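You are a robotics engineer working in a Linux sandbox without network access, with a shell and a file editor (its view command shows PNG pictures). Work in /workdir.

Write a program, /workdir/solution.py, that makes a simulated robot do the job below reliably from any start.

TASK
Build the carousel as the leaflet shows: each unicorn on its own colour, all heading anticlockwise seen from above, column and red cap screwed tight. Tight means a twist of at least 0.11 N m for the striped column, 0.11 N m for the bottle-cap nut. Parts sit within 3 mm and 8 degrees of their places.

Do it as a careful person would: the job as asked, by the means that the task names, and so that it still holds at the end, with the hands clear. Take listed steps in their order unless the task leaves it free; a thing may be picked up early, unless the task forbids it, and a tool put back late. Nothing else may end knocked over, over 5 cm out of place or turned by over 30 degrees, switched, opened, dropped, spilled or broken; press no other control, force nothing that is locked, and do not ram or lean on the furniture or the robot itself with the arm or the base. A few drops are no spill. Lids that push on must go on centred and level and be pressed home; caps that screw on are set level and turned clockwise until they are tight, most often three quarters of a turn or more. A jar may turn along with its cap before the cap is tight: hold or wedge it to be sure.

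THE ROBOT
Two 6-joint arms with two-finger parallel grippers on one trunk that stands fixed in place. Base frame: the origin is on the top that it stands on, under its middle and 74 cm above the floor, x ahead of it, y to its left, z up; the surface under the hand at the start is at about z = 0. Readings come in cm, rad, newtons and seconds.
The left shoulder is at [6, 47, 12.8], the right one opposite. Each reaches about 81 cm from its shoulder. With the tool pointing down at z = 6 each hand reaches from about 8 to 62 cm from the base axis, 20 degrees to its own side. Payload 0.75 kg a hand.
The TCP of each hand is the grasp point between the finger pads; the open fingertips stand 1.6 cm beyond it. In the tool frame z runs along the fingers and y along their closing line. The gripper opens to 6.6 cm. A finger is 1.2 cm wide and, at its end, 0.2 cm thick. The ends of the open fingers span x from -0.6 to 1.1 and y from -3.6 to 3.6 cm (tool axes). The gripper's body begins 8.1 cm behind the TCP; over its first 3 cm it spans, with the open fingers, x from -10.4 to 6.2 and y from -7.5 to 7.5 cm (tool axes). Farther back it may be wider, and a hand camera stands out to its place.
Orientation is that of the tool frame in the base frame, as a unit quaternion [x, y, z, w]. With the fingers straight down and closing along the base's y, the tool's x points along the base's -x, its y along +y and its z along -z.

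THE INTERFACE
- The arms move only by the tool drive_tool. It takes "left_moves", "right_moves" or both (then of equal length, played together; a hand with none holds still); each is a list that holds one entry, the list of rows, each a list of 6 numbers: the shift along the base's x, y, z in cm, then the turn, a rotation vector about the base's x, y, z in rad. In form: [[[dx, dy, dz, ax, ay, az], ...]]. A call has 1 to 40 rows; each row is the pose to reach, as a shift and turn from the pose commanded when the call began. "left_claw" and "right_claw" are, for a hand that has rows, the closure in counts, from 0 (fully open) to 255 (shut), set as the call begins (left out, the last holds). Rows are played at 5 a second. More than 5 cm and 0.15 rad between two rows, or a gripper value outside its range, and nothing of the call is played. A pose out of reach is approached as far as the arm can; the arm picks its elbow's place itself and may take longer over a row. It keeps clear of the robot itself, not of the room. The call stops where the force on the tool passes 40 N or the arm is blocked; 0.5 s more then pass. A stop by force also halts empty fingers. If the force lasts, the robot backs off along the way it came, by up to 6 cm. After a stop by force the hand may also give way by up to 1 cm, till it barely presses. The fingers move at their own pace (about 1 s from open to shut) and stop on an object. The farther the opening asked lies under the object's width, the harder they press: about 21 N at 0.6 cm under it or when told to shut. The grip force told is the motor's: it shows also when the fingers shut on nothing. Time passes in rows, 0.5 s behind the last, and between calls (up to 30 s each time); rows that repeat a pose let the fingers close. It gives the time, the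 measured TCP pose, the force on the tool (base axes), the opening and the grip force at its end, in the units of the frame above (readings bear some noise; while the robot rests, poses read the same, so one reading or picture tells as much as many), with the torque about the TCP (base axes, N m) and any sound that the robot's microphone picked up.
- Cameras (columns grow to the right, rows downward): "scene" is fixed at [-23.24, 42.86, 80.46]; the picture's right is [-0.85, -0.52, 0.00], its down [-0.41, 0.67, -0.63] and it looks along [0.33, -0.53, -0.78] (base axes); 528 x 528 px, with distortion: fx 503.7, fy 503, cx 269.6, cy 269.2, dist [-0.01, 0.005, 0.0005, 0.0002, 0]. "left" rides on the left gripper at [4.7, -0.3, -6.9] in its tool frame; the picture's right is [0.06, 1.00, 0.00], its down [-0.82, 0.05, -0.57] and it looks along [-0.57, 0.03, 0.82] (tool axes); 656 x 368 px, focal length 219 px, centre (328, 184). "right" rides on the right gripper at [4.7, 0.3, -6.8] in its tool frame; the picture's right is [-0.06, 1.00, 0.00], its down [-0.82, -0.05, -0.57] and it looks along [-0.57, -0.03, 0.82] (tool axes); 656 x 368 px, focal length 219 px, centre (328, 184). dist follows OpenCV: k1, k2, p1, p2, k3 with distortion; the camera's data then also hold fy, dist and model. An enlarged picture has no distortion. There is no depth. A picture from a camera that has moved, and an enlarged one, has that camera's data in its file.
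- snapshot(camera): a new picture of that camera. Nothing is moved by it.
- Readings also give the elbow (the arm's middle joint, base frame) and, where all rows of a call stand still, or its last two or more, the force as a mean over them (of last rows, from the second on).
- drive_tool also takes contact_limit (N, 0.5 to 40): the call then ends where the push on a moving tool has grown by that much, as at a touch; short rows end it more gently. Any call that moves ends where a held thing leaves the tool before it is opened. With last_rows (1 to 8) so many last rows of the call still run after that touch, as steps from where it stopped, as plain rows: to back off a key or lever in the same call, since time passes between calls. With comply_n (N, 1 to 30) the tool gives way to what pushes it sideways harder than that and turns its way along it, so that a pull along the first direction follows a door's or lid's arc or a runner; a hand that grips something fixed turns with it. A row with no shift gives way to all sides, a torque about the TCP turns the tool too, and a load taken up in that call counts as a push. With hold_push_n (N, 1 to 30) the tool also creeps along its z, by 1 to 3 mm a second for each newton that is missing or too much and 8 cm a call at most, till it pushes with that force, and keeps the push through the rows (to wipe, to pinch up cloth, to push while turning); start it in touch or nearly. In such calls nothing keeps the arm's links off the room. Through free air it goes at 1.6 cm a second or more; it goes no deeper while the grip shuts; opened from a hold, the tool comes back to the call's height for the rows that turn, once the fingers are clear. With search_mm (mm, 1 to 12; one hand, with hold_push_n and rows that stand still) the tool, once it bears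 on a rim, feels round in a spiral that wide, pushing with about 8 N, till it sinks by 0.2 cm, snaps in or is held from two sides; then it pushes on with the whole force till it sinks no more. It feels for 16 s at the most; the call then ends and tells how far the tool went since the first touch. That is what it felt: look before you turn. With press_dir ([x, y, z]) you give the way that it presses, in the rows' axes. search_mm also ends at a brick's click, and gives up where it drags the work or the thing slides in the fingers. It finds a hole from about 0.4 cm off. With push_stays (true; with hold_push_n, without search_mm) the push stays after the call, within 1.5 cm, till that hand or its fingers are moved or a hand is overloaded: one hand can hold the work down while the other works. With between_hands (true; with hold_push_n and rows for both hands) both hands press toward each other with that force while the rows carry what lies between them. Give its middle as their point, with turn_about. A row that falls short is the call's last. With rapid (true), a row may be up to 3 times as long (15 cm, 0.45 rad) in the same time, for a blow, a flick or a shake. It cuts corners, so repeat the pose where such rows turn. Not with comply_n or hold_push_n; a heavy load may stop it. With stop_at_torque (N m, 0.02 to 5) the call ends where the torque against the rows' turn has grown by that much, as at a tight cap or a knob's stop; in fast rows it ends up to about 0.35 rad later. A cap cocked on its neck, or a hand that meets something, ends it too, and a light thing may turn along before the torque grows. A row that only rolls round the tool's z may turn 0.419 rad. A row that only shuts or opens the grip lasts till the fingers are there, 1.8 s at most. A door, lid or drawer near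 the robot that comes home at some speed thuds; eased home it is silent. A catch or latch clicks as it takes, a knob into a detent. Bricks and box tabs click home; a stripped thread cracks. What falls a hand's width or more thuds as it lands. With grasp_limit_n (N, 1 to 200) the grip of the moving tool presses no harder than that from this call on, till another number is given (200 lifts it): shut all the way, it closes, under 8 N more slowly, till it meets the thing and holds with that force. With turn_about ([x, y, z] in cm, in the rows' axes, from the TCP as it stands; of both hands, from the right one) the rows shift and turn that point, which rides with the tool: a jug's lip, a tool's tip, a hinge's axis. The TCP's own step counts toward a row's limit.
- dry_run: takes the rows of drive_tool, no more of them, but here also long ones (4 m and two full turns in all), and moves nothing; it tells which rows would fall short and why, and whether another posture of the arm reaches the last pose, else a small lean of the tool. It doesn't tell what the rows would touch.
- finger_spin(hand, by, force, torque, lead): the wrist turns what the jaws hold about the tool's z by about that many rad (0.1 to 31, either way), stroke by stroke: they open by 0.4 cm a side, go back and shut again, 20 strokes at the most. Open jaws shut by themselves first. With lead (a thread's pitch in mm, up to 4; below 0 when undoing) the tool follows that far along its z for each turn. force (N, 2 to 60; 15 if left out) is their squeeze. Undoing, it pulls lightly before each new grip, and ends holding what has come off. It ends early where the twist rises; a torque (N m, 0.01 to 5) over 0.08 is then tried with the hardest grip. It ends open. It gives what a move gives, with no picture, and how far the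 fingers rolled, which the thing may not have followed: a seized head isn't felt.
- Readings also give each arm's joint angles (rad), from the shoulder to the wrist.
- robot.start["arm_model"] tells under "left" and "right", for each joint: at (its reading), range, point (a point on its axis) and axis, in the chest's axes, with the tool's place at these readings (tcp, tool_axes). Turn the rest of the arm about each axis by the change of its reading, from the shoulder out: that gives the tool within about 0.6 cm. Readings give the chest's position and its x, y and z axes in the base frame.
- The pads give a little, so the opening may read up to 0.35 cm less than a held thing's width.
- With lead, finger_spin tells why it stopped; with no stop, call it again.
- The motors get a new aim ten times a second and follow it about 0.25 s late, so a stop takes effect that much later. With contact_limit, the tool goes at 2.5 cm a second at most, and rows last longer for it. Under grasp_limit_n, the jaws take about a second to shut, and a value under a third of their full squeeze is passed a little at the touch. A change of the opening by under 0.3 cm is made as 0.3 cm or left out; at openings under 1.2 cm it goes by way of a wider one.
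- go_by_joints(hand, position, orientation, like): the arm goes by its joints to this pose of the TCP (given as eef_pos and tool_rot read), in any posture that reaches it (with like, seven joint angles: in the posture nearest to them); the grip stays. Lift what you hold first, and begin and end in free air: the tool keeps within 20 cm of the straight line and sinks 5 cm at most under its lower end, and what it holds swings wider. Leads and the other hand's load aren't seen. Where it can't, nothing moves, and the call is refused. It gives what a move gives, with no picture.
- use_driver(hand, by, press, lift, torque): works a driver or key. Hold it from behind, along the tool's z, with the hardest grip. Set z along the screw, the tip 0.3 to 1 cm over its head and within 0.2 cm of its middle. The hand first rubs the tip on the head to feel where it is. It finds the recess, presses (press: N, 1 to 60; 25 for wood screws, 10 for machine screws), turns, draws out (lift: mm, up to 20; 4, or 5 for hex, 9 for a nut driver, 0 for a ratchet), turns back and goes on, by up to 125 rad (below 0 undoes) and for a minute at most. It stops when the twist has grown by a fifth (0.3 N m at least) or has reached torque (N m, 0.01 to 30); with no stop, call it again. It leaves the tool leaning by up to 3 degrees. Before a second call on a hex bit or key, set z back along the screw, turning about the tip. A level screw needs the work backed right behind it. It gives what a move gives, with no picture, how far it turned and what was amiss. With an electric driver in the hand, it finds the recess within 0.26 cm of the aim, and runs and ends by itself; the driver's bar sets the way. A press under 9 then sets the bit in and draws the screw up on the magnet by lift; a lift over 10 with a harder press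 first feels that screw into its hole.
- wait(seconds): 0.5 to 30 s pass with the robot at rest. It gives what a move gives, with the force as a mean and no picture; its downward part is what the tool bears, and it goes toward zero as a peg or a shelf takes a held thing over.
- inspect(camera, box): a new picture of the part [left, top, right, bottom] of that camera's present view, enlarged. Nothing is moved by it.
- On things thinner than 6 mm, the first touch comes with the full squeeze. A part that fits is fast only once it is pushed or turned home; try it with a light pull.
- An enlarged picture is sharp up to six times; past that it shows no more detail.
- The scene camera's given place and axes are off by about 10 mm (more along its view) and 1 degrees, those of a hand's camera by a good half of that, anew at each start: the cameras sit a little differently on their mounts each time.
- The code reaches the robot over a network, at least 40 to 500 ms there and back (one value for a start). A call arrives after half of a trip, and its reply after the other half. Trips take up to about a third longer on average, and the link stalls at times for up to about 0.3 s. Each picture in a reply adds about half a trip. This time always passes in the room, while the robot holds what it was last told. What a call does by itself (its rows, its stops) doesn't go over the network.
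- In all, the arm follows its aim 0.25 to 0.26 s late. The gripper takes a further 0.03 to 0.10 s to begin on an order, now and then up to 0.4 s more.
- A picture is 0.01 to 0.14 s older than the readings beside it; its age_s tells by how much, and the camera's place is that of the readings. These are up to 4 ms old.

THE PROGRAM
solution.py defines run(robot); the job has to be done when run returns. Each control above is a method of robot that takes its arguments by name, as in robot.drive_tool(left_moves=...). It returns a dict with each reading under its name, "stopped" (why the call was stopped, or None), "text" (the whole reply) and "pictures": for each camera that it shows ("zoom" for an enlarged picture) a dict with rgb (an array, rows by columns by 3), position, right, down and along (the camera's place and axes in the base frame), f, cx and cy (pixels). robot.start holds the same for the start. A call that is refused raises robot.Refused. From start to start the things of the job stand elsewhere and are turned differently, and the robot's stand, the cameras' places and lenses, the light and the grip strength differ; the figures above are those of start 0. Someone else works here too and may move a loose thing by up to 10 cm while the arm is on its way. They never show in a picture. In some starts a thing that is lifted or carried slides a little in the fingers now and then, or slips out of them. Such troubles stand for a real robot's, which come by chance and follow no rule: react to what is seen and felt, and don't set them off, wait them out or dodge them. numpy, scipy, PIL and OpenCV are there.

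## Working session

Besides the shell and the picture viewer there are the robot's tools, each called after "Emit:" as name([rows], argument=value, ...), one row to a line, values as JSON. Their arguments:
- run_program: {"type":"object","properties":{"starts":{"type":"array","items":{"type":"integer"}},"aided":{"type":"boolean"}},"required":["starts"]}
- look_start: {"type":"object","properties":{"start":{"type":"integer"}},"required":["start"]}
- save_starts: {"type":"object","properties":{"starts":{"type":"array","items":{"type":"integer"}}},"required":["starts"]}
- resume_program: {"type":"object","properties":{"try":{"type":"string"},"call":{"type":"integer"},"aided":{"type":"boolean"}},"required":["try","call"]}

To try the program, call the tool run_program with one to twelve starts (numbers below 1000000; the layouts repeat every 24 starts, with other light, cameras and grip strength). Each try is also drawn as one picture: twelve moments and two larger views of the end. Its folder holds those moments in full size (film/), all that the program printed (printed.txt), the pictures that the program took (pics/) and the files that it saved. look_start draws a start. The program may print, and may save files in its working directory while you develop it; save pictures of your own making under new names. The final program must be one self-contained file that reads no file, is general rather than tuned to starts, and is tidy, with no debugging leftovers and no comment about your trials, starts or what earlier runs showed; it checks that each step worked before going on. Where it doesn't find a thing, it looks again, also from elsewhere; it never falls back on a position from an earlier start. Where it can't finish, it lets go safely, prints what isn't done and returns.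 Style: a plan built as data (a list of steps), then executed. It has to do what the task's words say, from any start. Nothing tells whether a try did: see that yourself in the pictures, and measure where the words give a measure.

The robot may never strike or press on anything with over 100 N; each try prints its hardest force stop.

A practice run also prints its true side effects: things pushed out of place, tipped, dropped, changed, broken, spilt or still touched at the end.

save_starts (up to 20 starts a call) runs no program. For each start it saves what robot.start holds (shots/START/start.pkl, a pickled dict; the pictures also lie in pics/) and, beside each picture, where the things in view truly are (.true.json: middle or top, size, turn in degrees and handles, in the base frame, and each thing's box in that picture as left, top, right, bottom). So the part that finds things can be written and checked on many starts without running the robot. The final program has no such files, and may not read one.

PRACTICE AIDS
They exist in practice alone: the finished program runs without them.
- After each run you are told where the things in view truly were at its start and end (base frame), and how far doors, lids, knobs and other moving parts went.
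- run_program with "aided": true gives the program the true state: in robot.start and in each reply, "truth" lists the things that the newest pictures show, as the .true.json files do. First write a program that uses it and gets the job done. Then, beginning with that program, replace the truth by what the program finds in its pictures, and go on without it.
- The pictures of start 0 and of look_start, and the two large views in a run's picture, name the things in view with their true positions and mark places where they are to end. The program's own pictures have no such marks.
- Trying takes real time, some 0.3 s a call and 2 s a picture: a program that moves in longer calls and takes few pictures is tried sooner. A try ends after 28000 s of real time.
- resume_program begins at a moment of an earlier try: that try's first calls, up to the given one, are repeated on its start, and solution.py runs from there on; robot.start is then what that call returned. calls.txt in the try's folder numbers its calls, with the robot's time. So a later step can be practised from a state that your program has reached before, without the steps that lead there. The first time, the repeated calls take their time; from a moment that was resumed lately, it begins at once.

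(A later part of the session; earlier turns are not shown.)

```bash
cd /workdir; cat s/dev.py; cat s/res.sh s/res.py; echo ------; cat w/x_lean.py; echo -----; cat w/x_tip.py; ls -ld --time-style=full-iso runs/08[3-7]* | awk '{print $7,$9}' | cut -c1-8,19-; nproc
```

```text
# ================================================================ development only
import resource, pickle, time, traceback, sys, base64, zlib
SHOTS, CELL, FITS, CALLS, STATES, STEP = [], [], [], [0], {}, [0]
LOG, STREAM = open('log.txt', 'w'), open('stream.pkl', 'wb')
def log(*a):
    print(f'{now():.0f} c{CALLS[0]}', *a, file=LOG, flush=True)
def now():
    return CELL[0].arms[0].readings['time'] if CELL else 0
def r2(x, n=2):
    return np.round(np.asarray(x, float), n).tolist()
def show(T):
    return 'None' if T is None else f'{r2(T[:3,3])} yaw {yaw_of(T):.1f} tilt {r2(np.degrees(T[:2,2]),1)}'
def showgap(g):
    return f'{r2(g[:3])} {r2(np.degrees(g[3:]),1)}'
def force(a):
    return f"F {r2(a.reading('wrist_force'), 1)} M {r2(a.reading('wrist_torque'))} open {a.opening}"
_look = Cell.look
def _look2(self, arm, at=None):
    v = _look(self, arm, at)
    SHOTS.append(dict(rgb=v.image.clip(0, 255).astype(np.uint8), f=v.focal, c=v.centre, T=v.T, lens=arm.lens.T, q=v.q, side=arm.side, opening=arm.opening,
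                      covered=np.packbits(v.covered), tag=sys._getframe(1).f_code.co_name, truth=arm.readings.get('truth'), time=arm.readings['time'],
                      flaws=arm.flaws.copy(), tool=arm.tool, parts={p.name: p.T for p in self.parts}, held=[p.name for p in self.parts if p.held],
                      built=[p.name for p in self.built], call=CALLS[0]))
    pickle.dump(dict(rgb=cv2.imencode('.png', SHOTS[-1].pop('rgb'))[1], covered=zlib.compress(SHOTS[-1].pop('covered').tobytes()), **SHOTS[-1]), STREAM)
    STREAM.flush()
    v.n = len(SHOTS) - 1
    return v
Cell.look = _look2
_init = Cell.__init__
def _init2(self, robot):
    _init(self, robot); CELL[:] = [self]
Cell.__init__ = _init2
def save(robot):
    pickle.dump(dict(prof=PROF['log'], states=STATES, start={k: v for k, v in robot.start.items() if k != 'pictures'}), open('shots.pkl', 'wb'))
def trace(cls, name, after=None):
    inner = getattr(cls, name)
    def outer(self, *a, **k):
        try:
            r = inner(self, *a, **k)
        except Trouble as t:
            log(name, 'FAILED', t, lastfits())
            raise
        text = after(self, r, *a, **k) if after else ''
        if text is not None:
            log(name, text)
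        return r
    setattr(cls, name, outer)
_fit = Fit.__init__
def _fit2(self, views, outline, guess, *a, **k):
    _fit(self, views, outline, guess, *a, **k)
    FITS.append((self.merit, f'[#{",".join(str(getattr(v, "n", "")) for v in views)} sh {self.share:.2f} sup {self.support:.0f} d {showgap(gap_to(guess, self.T))}]'))
Fit.__init__ = _fit2
def lastfits():
    r = f'{len(FITS)}x' + max(FITS)[1] if FITS else ''; FITS.clear()
    return r
TN = {'spacer': 'spacer', 'cap': 'nut', 'deck': 'carousel deck', 'canopy': 'striped canopy', 'column': 'column', 'base': 'carousel base'}
def truly(part):
    name = TN.get(part.name) or part.colour + ' carousel'
    for s in SHOTS[:-3:-1]:
        for x in s['truth'] or []:
            if name in x['name']:
                return f"TRUE {x['centre']} {x['yaw']} {x.get('tilt')}"
    return ''
trace(Job, 'refit', lambda s, r, arm, part, *a: f'{part.name} {lastfits()}')
trace(Job, 'register', lambda s, r, *a: f'{r is not None} {lastfits()}')
trace(Job, 'measure', lambda s, r, arm: f'{lastfits()} off {showgap(gap_to(s.seat(arm.load), arm.load.T))}')
trace(Job, 'take', lambda s, r, arm, part, g: f'{arm.side} {part.name} grip {r2(arm.grip[:3, 3])} {r2(arm.grip[:3, 2])} {force(arm)}')
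trace(Job, 'watch', lambda s, r, arm, *a: f'{r2(arm.tool[:3, 3], 1)} {r2(arm.tool[:3, 2])}')
trace(Job, 'check_load', lambda s, r, arm: None if arm.load.flat else f'{lastfits()} part {show(arm.load.T)} {truly(arm.load)}')
trace(Job, 'insert', lambda s, r, arm, *a: f'{showgap(gap_to(s.seat(arm.load), arm.load.T))} {force(arm)}')
trace(Job, 'press_to', lambda s, r, arm, seat, h, e: f'{r} to {h:.2f} at {s.height(arm.load):.2f} {force(arm)}')
trace(Job, 'gets_home', lambda s, r, arm, seat: f'{r} off {showgap(gap_to(s.seat(arm.load), arm.load.T))}')
trace(Job, 'fit_seated', lambda s, r, arm, part, h: f'{r[0].share:.2f} {showgap(r[1])}')
trace(Job, 'line_up', lambda s, r, arm, *a: '')
TW = []
trace(Arm, 'wring', lambda s, r, *a: f'{r2(r)} {[TW.pop(0) for _ in list(TW)]}')
trace(Arm, 'spin', lambda s, r, *a: f'{r} {r2(s.q[5])} push {a[1]:.2f}')
_relax = Arm.relax
def _relax2(self):
    log('relax', force(self), r2(self.tool[:3, 3]))
    _relax(self)
Arm.relax = _relax2
trace(Arm, 'find_mount', lambda s, r: f'{r2(s.lens.T[:3, 3])} {lastfits()[:0]}')
trace(Cell, 'find_base', lambda s, r, v: f'{lastfits()}')
trace(Cell, 'adjust', lambda s, r, v: f'{r2(r, 1)}' if len(v) % 4 == 0 else None)
trace(Cell, 'search', lambda s, r, views, part, *a: f'{part.name} {len(views)} {r2(r[:2])} {show(r[2])} {lastfits()[:0]}' if part.T is not None or r[0] > .25 else None)
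trace(Job, 'choose', lambda s, r, parts: None if sys._getframe(2).f_code.co_name in ('deck_marks', 'set_aside') else f'{r[0]:.1f} {r[1] and r[1].side} {r[2] and r[2].name}')
trace(Job, 'turn_deck', lambda s, r, arm, *a: f'deck {show(s.deck.T)} h {s.height(arm.load):.2f} {force(arm)}')
trace(Job, 'regrip', lambda s, r, arm, part: f'{show(part.T)} {truly(part)}')
trace(Job, 'check_seat', lambda s, r, arm, part, *a: f'{part.name} {lastfits()} {show(part.T)} {truly(part)} base {truly(s.base)}')
def alltrue(s):
    return ' '.join(f"{x['name'][:2]}:{x['tilt']}" for x in SHOTS[-1]['truth'] or [] if 'unicorn' in x['name'])
trace(Job, 'leaning', lambda s, r, parts: f'{s.watcher.side} ' + ' '.join(f'{p.colour[:2]} {r2(np.degrees(rotvec(inv(s.seat(p)) @ p.T))[:2], 1)}' for p in parts) + f' -> {[p.colour for p in r]} {alltrue(s)} {lastfits()[:0]}')
trace(Job, 'nudge', lambda s, r, part, more: f'{s.watcher.side} {part.name} {more}')
trace(Job, 'set_aside', lambda s, r, *a: f'{r}')
trace(Job, 'bring_slot_round')
trace(Arm, 'clears_itself', lambda s, r, T, op, sp: None if r else f'NO {op} {sp} {r2(T[:3, 3], 1)} {r2(T[:3, 2])}')
trace(Job, 'set_down', lambda s, r, arm: show(s.origin))
trace(Cell, 'travel', lambda *a, **k: None)
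_settle = Arm.settle
def _settle2(self, T, *a, **k):
    n = CALLS[0]
    try:
        return _settle(self, T, *a, **k)
    finally:
        log(f'settle n{CALLS[0] - n} {showgap(gap_to(T, self.tool))}' + (f' q {r2(self.q)}' if CALLS[0] - n > 3 else ''))
Arm.settle = _settle2
PROF = dict(cpu=time.process_time(), log=[])
_call = Arm.call
def _call2(self, control, **k):
    CALLS[0] += 1
    w, t, cpu = time.time(), self.readings['time'], time.process_time() - PROF['cpu']
    try:
        r = _call(self, control, **k)
    except Trouble as trouble:
        CALLS[0] -= 1
        log('REFUSED', control, trouble)
        raise
    PROF['cpu'] = time.process_time()
    stack = [f.name for f in traceback.extract_stack()[1:-1]]
    if 'wring' in stack:
        TW.append((round(float(-self.reading('wrist_torque') @ self.tool[:3, 2]), 2), round(float(self.q[5]), 3)))
    PROF['log'].append((control, time.time() - w, self.readings['time'] - t, cpu, stack))
    if r.get('stopped') or 'heard' in r.get('text', ''):
        log('STOPPED', self.side, [s for s in stack if s not in ('outer', '_settle2')][-5:], r.get('stopped'), force(self), [l for l in r['text'].split('\n') if 'heard' in l])
    return r
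Arm.call = _call2
def mark(c, label, recover=False):
    name = lambda p: p and p.name
    own = {k: (('part', v.name) if isinstance(v, Part) else ('arm', v.side) if isinstance(v, Arm) else ('misses', [(p.name, T) for p, T in v]) if k == 'misses' else ('plain', v))
           for k, v in vars(c).items() if k not in BASIC}
    STATES[CALLS[0]] = pickle.loads(pickle.dumps(dict(parts={p.name: p.T for p in c.parts}, built=[p.name for p in c.built], step=STEP[0], recover=recover, own=own,
                arms=[dict(flaws=a.flaws, lens=a.lens.T, focal=a.lens.focal, tint=a.tint, load=name(a.load), grip=a.grip, aim=a.aim, trim=a.trim) for a in c.arms])))
    log(f'== {label}')
BASIC = 'arms base deck canopy column unicorns cap spacer parts fixtures built'.split()
_carry = carry_out
def carry_out(job, step, names):
    mark(job, PLAN[STEP[0]][0])
    r = _carry(job, step, names)
    STEP[0] += 1
    return r
_recover = Job.recover
def _recover2(self, *a):
    mark(self, 'recover', True)
    return _recover(self, *a)
Job.recover = _recover2
_print = print
def print(*a, **k):
    if 'file' not in k:
        log('PRINT', *a)
        a = (f'{now():.0f} c{CALLS[0]} s{STEP[0]}',) + a
    _print(*a, **k)
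def resumed(robot):
    """a job with the state that RES holds"""
    start, st, n = pickle.loads(base64.b64decode(RES))
    class R:
        def __getattr__(s, k): return getattr(robot, k)
    r = R(); r.__dict__['start'] = dict(start, **{k: v for k, v in robot.start.items() if k not in ('pictures', 'arm_model')})
    r.start['pictures'] = {h: dict(rgb=np.zeros((368, 656, 3), np.uint8), f=219, cx=328, cy=184, position=[0, 0, 0], right=[1, 0, 0], down=[0, 1, 0], along=[0, 0, 1]) for h in ('left', 'right')}
    c = Job(r); by = {p.name: p for p in c.parts}
    for k, T in st['parts'].items(): by[k].T = T
    c.built = [by[k] for k in st['built']]
    for a, d in zip(c.arms, st['arms']):
        a.flaws, a.lens.T, a.tint, a.load, a.grip = d['flaws'], d['lens'], d['tint'], d['load'] and by[d['load']], d['grip']
        a.lens.focal, a.aim, a.trim = d['focal'], d['aim'], d['trim']
        if a.load: a.load.held = True
    for k, (kind, v) in st.get('own', {}).items():
        setattr(c, k, by[v] if kind == 'part' else c.arms[v == 'right'] if kind == 'arm' else [(by[n], T) for n, T in v] if kind == 'misses' else [] if k == 'misses' else v)
    CALLS[0], STEP[0] = n, st.get('step', 0)
    return c, r, st
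_run = run
def run(robot):
    w = time.time()
    try:
        if 'RES' in globals():
            c, robot, st = resumed(robot)
            if 'experiment' in globals():
                experiment(c)
            else:
                if st.get('recover'):
                    part = c.part
                    try:
                        c.recover()
                        PLAN[STEP[0]][1](c, [p for p in c.parts if p.name in PLAN[STEP[0]][2]])
                        STEP[0] += 1
                    except Trouble as t:
                        print('Trouble', t); return
                while STEP[0] < min(len(PLAN), globals().get('UNTIL', 99)) and carry_out(c, *PLAN[STEP[0]][1:]):
                    pass
        else:
            _run(robot)
    except Exception:
        log(traceback.format_exc())
        print(traceback.format_exc()[-300:])
    finally:
        save(robot)
        print(f'wall {time.time() - w:.0f} peak MB {resource.getrusage(resource.RUSAGE_SELF).ru_maxrss >> 10}')
#!/bin/sh
# res.sh RUN CALL exp.py
cd /workdir/s; python3 - "$1" "$2" <<'PY'
import pickle,sys,base64
D=pickle.load(open(f'/workdir/runs/{sys.argv[1]}/shots.pkl','rb')); n=int(sys.argv[2])
open('res.py','w').write('RES = %r\n'%base64.b64encode(pickle.dumps((D['start'],D['states'][n],n))))
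PY
./mk.sh dev.py res.py $3
RES = b'gASV/xsAAAAAAAB9lCiMB3N0b3BwZWSUTowEdGV4dJRYxQIAAHRpbWU6IDAuMApsZWZ0X2VlZl9wb3M6IFszNi45MiwgNDAuOTgsIDI3LjM3XQpsZWZ0X3Rvb2xfcm90OiBbMC4wLCAxLjAsIDAuMDAyLCAtMC4wMDRdCmxlZnRfd3Jpc3RfZm9yY2U6IFstMC42LCAtMC45LCAwLjVdCmxlZnRfd3Jpc3RfdG9ycXVlOiBbMC4wMSwgLTAuMDMsIC0wLjAxXQpsZWZ0X29wZW5pbmc6IDYuNjEKbGVmdF9ncmFzcF9mb3JjZTogMC4xCmxlZnRfam9pbnQgYW5nbGVzOiBbMC4xOTQsIC0wLjEzMywgMC4wLCAxLjU2OSwgLTAuMDAyLCAxLjcxNCwgMC4xOTRdCmxlZnRfZWxib3c6IFs3Ljg5LCA0Ni42LCA0My4zXQpyaWdodF9lZWZfcG9zOiBbMzkuNiwgLTQ2Ljk3LCAyMC40M10KcmlnaHRfdG9vbF9yb3Q6IFswLjAwMSwgMS4wLCAtMC4wMDEsIC0wLjAwNV0KcmlnaHRfd3Jpc3RfZm9yY2U6IFstMC4yLCAwLjAsIDAuMl0KcmlnaHRfd3Jpc3RfdG9ycXVlOiBbLTAuMDIsIC0wLjA0LCAwLjA1XQpyaWdodF9vcGVuaW5nOiA2LjYxCnJpZ2h0X2dyYXNwX2ZvcmNlOiAwLjAKcmlnaHRfam9pbnQgYW5nbGVzOiBbMC4wMDIsIC0wLjA2NiwgMC4wLCAxLjcyOCwgLTAuMDAyLCAxLjQ5MiwgMC4wMDJdCnJpZ2h0X2VsYm93OiBbOS44OSwgLTQ3LjAsIDQzLjExXQpjaGVzdCBwb3NpdGlvbjogWzAuMCwgLTAuMDEsIDEyLjgxXQpjaGVzdCBheGVzOiBbWzEuMCwgMC4wLCAwLjBdLCBbMC4wLCAxLjAsIDAuMF0sIFswLjAsIDAuMCwgMS4wXV2UjAR0aW1llEcAAAAAAAAAAIwMbGVmdF9lZWZfcG9zlF2UKEdAQnXCj1wo9kdARH1wo9cKPUdAO164UeuFH2WMDWxlZnRfdG9vbF9yb3SUXZQoRwAAAAAAAAAARz/wAAAAAAAARz9gYk3S8an8R79wYk3S8an8ZYwQbGVmdF93cmlzdF9mb3JjZZRdlChHv+MzMzMzMzNHv+zMzMzMzM1HP+AAAAAAAABljBFsZWZ0X3dyaXN0X3RvcnF1ZZRdlChHP4R64UeuFHtHv564UeuFHrhHv4R64UeuFHtljAxsZWZ0X29wZW5pbmeUR0AacKPXCj1xjBBsZWZ0X2dyYXNwX2ZvcmNllEc/uZmZmZmZmowRbGVmdF9qb2ludCBhbmdsZXOUXZQoRz/I1P3ztkWiR7/BBiTdLxqgRwAAAAAAAAAARz/5Gp++dsi0R79gYk3S8an8Rz/7bItDlYEGRz/I1P3ztkWiZYwKbGVmdF9lbGJvd5RdlChHQB+PXCj1wo9HQEdMzMzMzM1HQEWmZmZmZmZljA1yaWdodF9lZWZfcG9zlF2UKEdAQ8zMzMzMzUfAR3wo9cKPXEdANG4UeuFHrmWMDnJpZ2h0X3Rvb2xfcm90lF2UKEc/UGJN0vGp/Ec/8AAAAAAAAEe/UGJN0vGp/Ee/dHrhR64Ue2WMEXJpZ2h0X3dyaXN0X2ZvcmNllF2UKEe/yZmZmZmZmkcAAAAAAAAAAEc/yZmZmZmZmmWMEnJpZ2h0X3dyaXN0X3RvcnF1ZZRdlChHv5R64UeuFHtHv6R64UeuFHtHP6mZmZmZmZpljA1yaWdodF9vcGVuaW5nlEdAGnCj1wo9cYwRcmlnaHRfZ3Jhc3BfZm9yY2WURwAAAAAAAAAAjBJyaWdodF9qb2ludCBhbmdsZXOUXZQoRz9gYk3S8an8R7+w5WBBiTdMRwAAAAAAAAAARz/7peNT987ZR79gYk3S8an8Rz/33ztkWhysRz9gYk3S8an8ZYwLcmlnaHRfZWxib3eUXZQoR0Ajx64UeuFIR8BHgAAAAAAAR0BFjhR64UeuZYwOY2hlc3QgcG9zaXRpb26UXZQoRwAAAAAAAAAAR7+EeuFHrhR7R0ApnrhR64UfZYwKY2hlc3QgYXhlc5RdlChdlChHP/AAAAAAAABHAAAAAAAAAABHAAAAAAAAAABlXZQoRwAAAAAAAAAARz/wAAAAAAAARwAAAAAAAAAAZV2UKEcAAAAAAAAAAEcAAAAAAAAAAEc/8AAAAAAAAGVljAlhcm1fbW9kZWyUfZQojARsZWZ0lH2UKIwCYXSUXZQoRz/IzCUHIIWyR7/A7zTWoWHlRwAAAAAAAAAARz/5GWUr08NhR79R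NATqSowVRz/7bZvkzXSSRz/ItTUAksz3ZYwFcmFuZ2WUXZQoXZQoR8AIb0SRKYiQR0AIb0SRKYiQZV2UKEe//QrQPZqVQkc/84w0waisXGVdlChHAAAAAAAAAABHAAAAAAAAAABlXZQoRz+h37k4m1IAR0AI2oBJZntfZV2UKEfACG9EkSmIkEdACG9EkSmIkGVdlChHv/1SVGCqZMNHQAGXxvvSc9ZlXZQoR8AIb0SRKYiQR0AIb0SRKYiQZWWMBXBvaW50lF2UKF2UKEdAGAAAAAAAAEdAR4AAAAAAAEfAEzMzMzMzM2VdlChHQBgAAAAAAABHQEeAAAAAAABHAAAAAAAAAABlXZQoR0AYAAAAAAAAR0BHgAAAAAAARwAAAAAAAAAAZV2UKEdAH6PXCj1wpEdAR1Cj1wo9cUdAPoeuFHrhSGVdlChHQDtcKPXCj1xHQEVnrhR64UhHQECZmZmZmZplXZQoR0BCij1wo9cKR0BEczMzMzMzR0BBRR64UeuFZV2UKEdAQn64UeuFH0dARHcKPXCj10dAOBHrhR64UmVljARheGlzlF2UKF2UKEcAAAAAAAAAAEcAAAAAAAAAAEe/8AAAAAAAAGVdlChHP8inHeaa1CxHP+9mz0HyEtdHAAAAAAAAAABlXZQoRwAAAAAAAAAARwAAAAAAAAAARwAAAAAAAAAAZV2UKEc/yKcd5prULEc/72bPQfIS10cAAAAAAAAAAGVdlChHv+8euFHrhR9HP8hsImgJ1JVHv8Ejopx3mmtlXZQoRz/IoJAt4A0bRz/vZs9B8hLXRz9SBbwBo24vZV2UKEc/gjopx3mmtUe/ZvAGjbi6x0c/8AAAAAAAAGVljAZzbGlkZXOUXZQoiYmJiYmJiWWMA3RjcJRdlChHQEJ0euFHrhRHQER64UeuFHtHQC0j1wo9cKRljAl0b29sX2F4ZXOUXZQoXZQoR7/wAAAAAAAAR78zqSowVTJhRz+AlruYx+KCZV2UKEe/M6kqMFUyYUc/8AAAAAAAAEc/ZvAGjbi6x2VdlChHv4CWu5jH4oJHP2bwBo24usdHv/AAAAAAAABlZXWMBXJpZ2h0lH2UKGgsXZQoRz9W8AaNuLrHR7+xBiTdLxqgRwAAAAAAAAAARz/7ptSAH3UQR79T/Q0GeMAFRz/33t0FKTStRz9ldonKGL1mZWguXZQoXZQoR8AIb0SRKYiQR0AIb0SRKYiQZV2UKEe//QrQPZqVQkc/84w0waisXGVdlChHAAAAAAAAAABHAAAAAAAAAABlXZQoRz+h37k4m1IAR0AI2oBJZntfZV2UKEfACG9EkSmIkEdACG9EkSmIkGVdlChHv/1SVGCqZMNHQAGXxvvSc9ZlXZQoR8AIb0SRKYiQR0AIb0SRKYiQZWVoN12UKF2UKEdAGAAAAAAAAEfAR4AAAAAAAEfAEzMzMzMzM2VdlChHQBgAAAAAAABHwEeAAAAAAABHAAAAAAAAAABlXZQoR0AYAAAAAAAAR8BHgAAAAAAARwAAAAAAAAAAZV2UKEdAI+ZmZmZmZkfAR364UeuFH0dAPlR64UeuFGVdlChHQD3cKPXCj1xHwEd8KPXCj1xHQDyFHrhR64VlXZQoR0BD6PXCj1wpR8BHeZmZmZmaR0A7nCj1wo9cZV2UKEdAQ9mZmZmZmkfAR3rhR64Ue0dAMSPXCj1wpGVlaEBdlChdlChHAAAAAAAAAABHAAAAAAAAAABHP/AAAAAAAABlXZQoR79W8AaNuLrHRz/wAAAAAAAARwAAAAAAAAAAZV2UKEcAAAAAAAAAAEcAAAAAAAAAAEcAAAAAAAAAAGVdlChHv1bwBo24usdHP/AAAAAAAABHAAAAAAAAAABlXZQoRz/v3mmtQsPKRz9W8AaNuLrHR7+3OB19v0iAZV2UKEe/WJN0vGp++kc/8AAAAAAAAEe/U6kqMFUyYWVdlChHv4iTdLxqfvpHv1OpKjBVMmFHv+//Lkjopx5lZWhJXZQoiYmJiYmJiWVoS12UKEdAQ8uFHrhR7EfAR31wo9cKPUdAHo9cKPXCj2VoTV2UKF2UKEe/7/8uSOinHkc/XyEtdzGPxUc/hvAGjbi6x2VdlChHP119v0h/y5JHP/AAAAAAAABHv1VMmF8G9pRlXZQoR7+G8AaNuLrHR79TqSowVTJhR7/v/y5I6KceZWV1dXV9lCiMBXBhcnRzlH2UKIwEYmFzZZSMFm51bXB5Ll9jb3JlLm11bHRpYXJyYXmUjAxfcmVjb25zdHJ1Y3SUk5SMBW51bXB5lIwHbmRhcnJheZSTlEsAhZRDAWKUh5RSlChLAUsESwSGlGh6jAVkdHlwZZSTlIwCZjiUiYiHlFKUKEsDjAE8lE5OTkr/////Sv////9LAHSU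YolDgEs3Z2/ZhKQ/bqRHWVv57z8lHZoIctpvv9/C9uIdozBAwYGSlET577/OXA+MnYGkP6DpeZLggnm/5m01SDoyEEDXsxNfSNp4vzoTA5ua73A/fKcZeMf/7z+RtBCiqd+gvwAAAAAAAAAAAAAAAAAAAAAAAAAAAAAAAAAAAAAAAPA/lHSUYowEZGVja5RoeWh8SwCFlGh+h5RSlChLAUsESwSGlGiGiUOAb3bp+XmN7j+BsK4LSQfTv24dmghy2m+/stlqAbWeMEDziM9M2QbTPxcXL2Bxje4/wel5kuCCeb+DIOVV+RUQQFoj0D6NynY/ZW/jNlufcz+qpxl4x//vP7l5cEpzlhFAAAAAAAAAAAAAAAAAAAAAAAAAAAAAAAAAAAAAAAAA8D+UdJRijAZjYW5vcHmUaHlofEsAhZRofoeUUpQoSwFLBEsEhpRoholDgLlB+/D7/+8/3L9fOJ6W6j67o9AN1x1gP+DEONSq0TZAWH+rIsQF5D52IkEtev/vP3Mf+jrSIoe/TECsiy+tMsCClmiM4B1gvzSOJ9HRIoc/Z7o8Hnb/7z/iVN3BwbvZPwAAAAAAAAAAAAAAAAAAAAAAAAAAAAAAAAAAAAAAAPA/lHSUYowGY29sdW1ulGh5aHxLAIWUaH6HlFKUKEsBSwRLBIaUaIaJQ4AeN2dv2YSkP3OkR1lb+e8/IR2aCHLab7+OA82DpZwwQL2BkpRE+e+/31wPjJ2BpD+f6XmS4IJ5v79nR5vFCBBA2LMTX0jaeL8/EwObmu9wP3unGXjH/+8/wbZQvhLeGUAAAAAAAAAAAAAAAAAAAAAAAAAAAAAAAAAAAAAAAADwP5R0lGKMDHBpbmsgdW5pY29ybpRoeWh8SwCFlGh+h5RSlChLAUsESwSGlGiGiUOAyULHi6wc07+2zdm0JIruv5b0Mmm2jG6/cY576rz9NUAxBZvyMYruPznH/FCKHNO/Hi/4f0dAZb/pApqoj6wWQGpbQL81UVY/iD9kFDrAcb/00Ghc6v/vP3MhDarscRNAAAAAAAAAAAAAAAAAAAAAAAAAAAAAAAAAAAAAAAAA8D+UdJRijA55ZWxsb3cgdW5pY29ybpRoeWh8SwCFlGh+h5RSlChLAUsESwSGlGiGiUOA+H1Oe+3/778oPbwkWfZov2FQFlwntWe/NJI3fmaxMEBWbzgEDqtqPxFIWqHw6O+/YfiC2T0ts795sQvNeEcjQFiCdNFfxWW/F2vez9Ats7/T05j38ujvP3td9X6qaBNAAAAAAAAAAAAAAAAAAAAAAAAAAAAAAAAAAAAAAAAA8D+UdJRijA1ncmVlbiB1bmljb3JulGh5aHxLAIWUaH6HlFKUKEsBSwRLBIaUaIaJQ4DVFSkmhWbUvxehmZfnN+4/Bbc6dnHetL+LgoOiI7gmQLDa0oFHVO6//CbjECNh1L9CMUoTK8SRPxB8LlHuVxdACOnI/5ubg7+ONB+v8TG1P0MRR3p/4+8/kf04NJNXE0AAAAAAAAAAAAAAAAAAAAAAAAAAAAAAAAAAAAAAAADwP5R0lGKMDGJsdWUgdW5pY29ybpRoeWh8SwCFlGh+h5RSlChLAUsESwSGlGiGiUOAGIIyybef6T9tBQy7ByvjP38FLNg3rUE/eIspqjF+KkCmIU5ymCrjv0ocCts6n+k/k8psyWjYib/8tyKul8Hdv/qU5c+zXYC//fqjiqsIhD+m41KxWP/vPyEe/4R0GhNAAAAAAAAAAAAAAAAAAAAAAAAAAAAAAAAAAAAAAAAA8D+UdJRijA5wdXJwbGUgdW5pY29ybpRoeWh8SwCFlGh+h5RSlChLAUsESwSGlGiGiUOA7/NDG1sg6j8y/7qHq2fiv1ajAn7YI6q/Lu2yWDjbM0DXXyqm8nniP/0BgMg8Deo/yMjKnrq6rz9S4VYZy/rjv54DQjfgQHg/aHf/HMp/tL94nw3YjOXvP3pm38w4MBNAAAAAAAAAAAAAAAAAAAAAAAAAAAAAAAAAAAAAAAAA8D+UdJRijANjYXCUaHlofEsAhZRofoeUUpQoSwFLBEsEhpRoholDgNdCFNnC9u8/TcW4npjgTj/bUcFeBU6oP8L9qFFuozVAV3oEfvgKQT/QEGm5HfzvP5c2u28ehp+/VDkj/hJkQ0CuGlSR306ov813Jl19g58/Vs1uquDy7z8nCIco+rrQvwAAAAAAAAAAAAAAAAAAAAAAAAAAAAAAAAAAAAAAAPA/lHSUYowGc3BhY2VylGh5aHxLAIWUaH6HlFKUKEsBSwRLBIaUaIaJQ4BRjpMQEYTnPwC75abGs+U/Ix2aCHLab7+u0zTDGaAwQPvn3CPbs+W/6dWSYNyD5z+g6XmS4IJ5vxLLfiTnHhBAyPbULlBkVr90eHxV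jIx9P36nGXjH/+8/6vjXKsf5B0AAAAAAAAAAAAAAAAAAAAAAAAAAAAAAAAAAAAAAAADwP5R0lGJ1jAVidWlsdJRdlChodmjKaItomWiuaKBotWinaLxljARzdGVwlEsMjAdyZWNvdmVylImMA293bpR9lCiMBHBhcnSUjAVwbGFpbpROhpSMBm9yaWdpbpRo2Gh5aHxLAIWUaH6HlFKUKEsBSwRLBIaUaIaJQ4BSFjEzTtx4v5CkifHF/+8/kYSkiHihcb+tFszJdD0pQHWVu3PR/++/Zhg4ctHPeL9oxnsMNrpmP/YDjWzgsDVA9GN1Z16DZj9LUYYDB7NxP7eMU4Dk/+8/AOYGRN1D5j8AAAAAAAAAAAAAAAAAAAAAAAAAAAAAAAAAAAAAAADwP5R0lGKGlIwHd2F0Y2hlcpSMA2FybZSMBXJpZ2h0lIaUjAZtaXNzZXOUaOZdlIaUdYwEYXJtc5RdlCh9lCiMBWZsYXdzlGh5aHxLAIWUaH6HlFKUKEsBSwyFlGiGiUNgXBvmyRLHer/Y2HIJ50tOv1cDs9W4yVG/AnIYK02Vnj/cFKvAi5ehv+sp8VE+0Ze/mrZvfbBNJjylIIbc2e5gP4XN19oJ0X6/mGp0K77mdD82yJeyEsN4PwHUvCFTAvs+lHSUYowEbGVuc5RoeWh8SwCFlGh+h5RSlChLAUsESwSGlGiGiUOA7SgMFLG0sD9YvZyhx1Hqv84yEyjCFOK/Q8m/APB2EkBct6E4dO7vP0Qc4UFJOKo/Ecoyi8PWpD8ZnGCcTWTYPxzvsT+omHK/WS1hQJog4r+OKQOduV7qP0SwYSBXwRvAAAAAAAAAAAAAAAAAAAAAAAAAAAAAAAAAAAAAAAAA8D+UdJRijAVmb2NhbJRHQGtTMzMzMzOMBHRpbnSUaHlofEsAhZRofoeUUpQoSwFLA4WUaIOMAmY0lImIh5RSlChLA2iHTk5OSv////9K/////0sAdJRiiUMMr7R9P+WbeT8KOYQ/lHSUYowEbG9hZJROjARncmlwlGh5aHxLAIWUaH6HlFKUKEsBSwRLBIaUaIaJQ4DoVuYOYnDsv3Q67LC3Xms/j8JLXRhX3b8RYZ3dvuUAQOpme1hlUWk/Cqy8OPT/7z/kroDhLD5VP86KwlcZ34G/uXr+ux9X3T/Q94W/qVYxv+Hbyz5tcOy/4n/vIbYqEkAAAAAAAAAAAAAAAAAAAAAAAAAAAAAAAAAAAAAAAADwP5R0lGKMA2FpbZRoeWh8SwCFlGh+h5RSlChLAUsGhZRoholDMEjRn+3xRe8/4WIOXrzF27/50vWc5DP/P1DkXXKDyp6/09RVVL5s+j/QHh6UGELNv5R0lGKMBHRyaW2UaHlofEsAhZRofoeUUpQoSwFLBoWUaIaJQzAAAAAAAAAAgAAAAAAAAACAAAAAAAAAAIAAAAAAAAAAAAAAAAAAAAAAAAAAAAAAAICUdJRidX2UKGjsaHlofEsAhZRofoeUUpQoSwFLDIWUaIaJQ2A4RaSiNO59vz9lV7TwY2U/fl8m5/3Xbr8AW9ELQPqHv7pO+AnRlFG/+KI7QOtUor/P+hf6Z6MEvEQQCkXBv1s/Bqw0niNXSL9r2jVfvElgvylg715gc20/mZ2c3hTw2z6UdJRiaPNoeWh8SwCFlGh+h5RSlChLAUsESwSGlGiGiUOAOIBruJafrb9qcN8j8dXpv9J25ltnyuK/mhjDYgQOFEBDkFOYQ/LvP7iG2vx5fai/0jBtafSwoL+Udhy8xGvFP4hYYbum9Fy/FslEG8rR4r+L6Kj2heHpPzJsQtgDDh7AAAAAAAAAAAAAAAAAAAAAAAAAAAAAAAAAAAAAAAAA8D+UdJRiaPpHQGtTMzMzMzNo+2h5aHxLAIWUaH6HlFKUKEsBSwOFlGoCAQAAiUMM93Z0Pwocez/tYog/lHSUYmoGAQAATmoHAQAAaHlofEsAhZRofoeUUpQoSwFLBEsEhpRoholDgLaxsIZu/++/COuU77LwgT81OEPWDyCAvyS5RVXPX7Y/RYuiWITjgT8sn1gcpf/vP0R0EAgGZWo/IQf+/oDzir8f+dc9ri6AP2pGjCFT1Gk/1fNxG7T/778ZBzbZ9X4DQAAAAAAAAAAAAAAAAAAAAAAAAAAAAAAAAAAAAAAAAPA/lHSUYmoOAQAAaHlofEsAhZRofoeUUpQoSwFLBoWUaIaJQzDcnGLo6WD3P8CCP1mpZLQ/EEI/BYW8+D9cNYN+CRi6v8Rf6nzDMvM/mqWxS+9J2j+UdJRiahUBAABoeWh8SwCFlGh+h5RSlChLAUsGhZRoholDMAAAAAAAAAAAAAAAAAAAAAAAAAAAAAAAgAAAAAAAAACAAAAAAAAAAIAAAAAAAAAAAJR0lGJ1ZXVN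aAGHlC4='
------

def leans(c, robot):
    seen = {}
    for cam in ('left', 'scene'):
        for x in robot.snapshot(camera=cam)['truth']:
            seen[x['name']] = x
    b, d = seen.get('carousel base'), seen.get('carousel deck')
    s = ' '.join(f"{k[:2]} {seen[k + ' carousel unicorn']['tilt']}" if k + ' carousel unicorn' in seen else k[:2] + ' -' for k in COLOURS)
    return f"{s} base {b and (b['centre'], b['yaw'], b['tilt'])} deck {d and (d['yaw'], d['tilt'])}"
def experiment(c):
    inner = Arm.call
    def call(self, control, **k):
        r = inner(self, control, **k)
        if control in ('drive_tool', 'go_by_joints'):
            stack = [f.name for f in traceback.extract_stack()[1:-1] if f.name not in ('outer', '_settle2', 'command', 'play')]
            log('LEAN', stack[-2:], leans(c, self.robot))
        return r
    Arm.call = call
    log('LEAN', leans(c, c.arms[0].robot))
    while STEP[0] < len(PLAN) and carry_out(c, *PLAN[STEP[0]][1:]):
        pass
-----
_call3=Arm.call
LAST={}
def _call4(self,control,**k):
    r=_call3(self,control,**k)
    if control in('drive_tool','go_by_joints'):
        t=self.robot.snapshot(camera='scene').get('truth') or []
        now_={x['name'][:2] if 'unicorn' in x['name'] else x['name'].split()[-1]:(x['tilt'],x['centre'][0],x['centre'][1],x['yaw']) for x in t if 'unicorn' in x['name'] or x['name'] in('carousel base','carousel deck')}
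        ch={n:(LAST.get(n),v) for n,v in now_.items() if n not in LAST or abs(LAST[n][0]-v[0])>1 or np.hypot(LAST[n][1]-v[1],LAST[n][2]-v[2])>.15 or abs(LAST[n][3]-v[3])>1}
        if ch:
            log('TIP',[f.name for f in traceback.extract_stack()[1:-1] if f.name not in('outer','_settle2','_relax2','command','play')][-3:],' '.join(f'{n}:{a and a[0]}>{b}' for n,(a,b) in ch.items()))
            LAST.update({n:b for n,(a,b) in ch.items()})
    return r
Arm.call=_call4
15:32:29 runs/083_start146
15:53:18 runs/084_start148
16:21:44 runs/085_start155
16:21:01 runs/085_start156
16:23:21 runs/085_start157
16:21:03 runs/085_start158
16:20:46 runs/085_start159
16:19:55 runs/085_start160
16:21:43 runs/085_start161
16:23:27 runs/085_start162
16:22:55 runs/085_start163
16:22:41 runs/085_start167
16:22:57 runs/085_start170
16:22:26 runs/085_start172
16:48:06 runs/086_start159
17:17:57 runs/087_start164
17:21:29 runs/087_start165
17:18:02 runs/087_start166
17:20:06 runs/087_start168
17:19:50 runs/087_start169
17:19:27 runs/087_start171
17:17:43 runs/087_start173
17:23:27 runs/087_start174
17:20:30 runs/087_start175
17:20:45 runs/087_start176
17:19:44 runs/087_start177
17:20:20 runs/087_start194
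2
```

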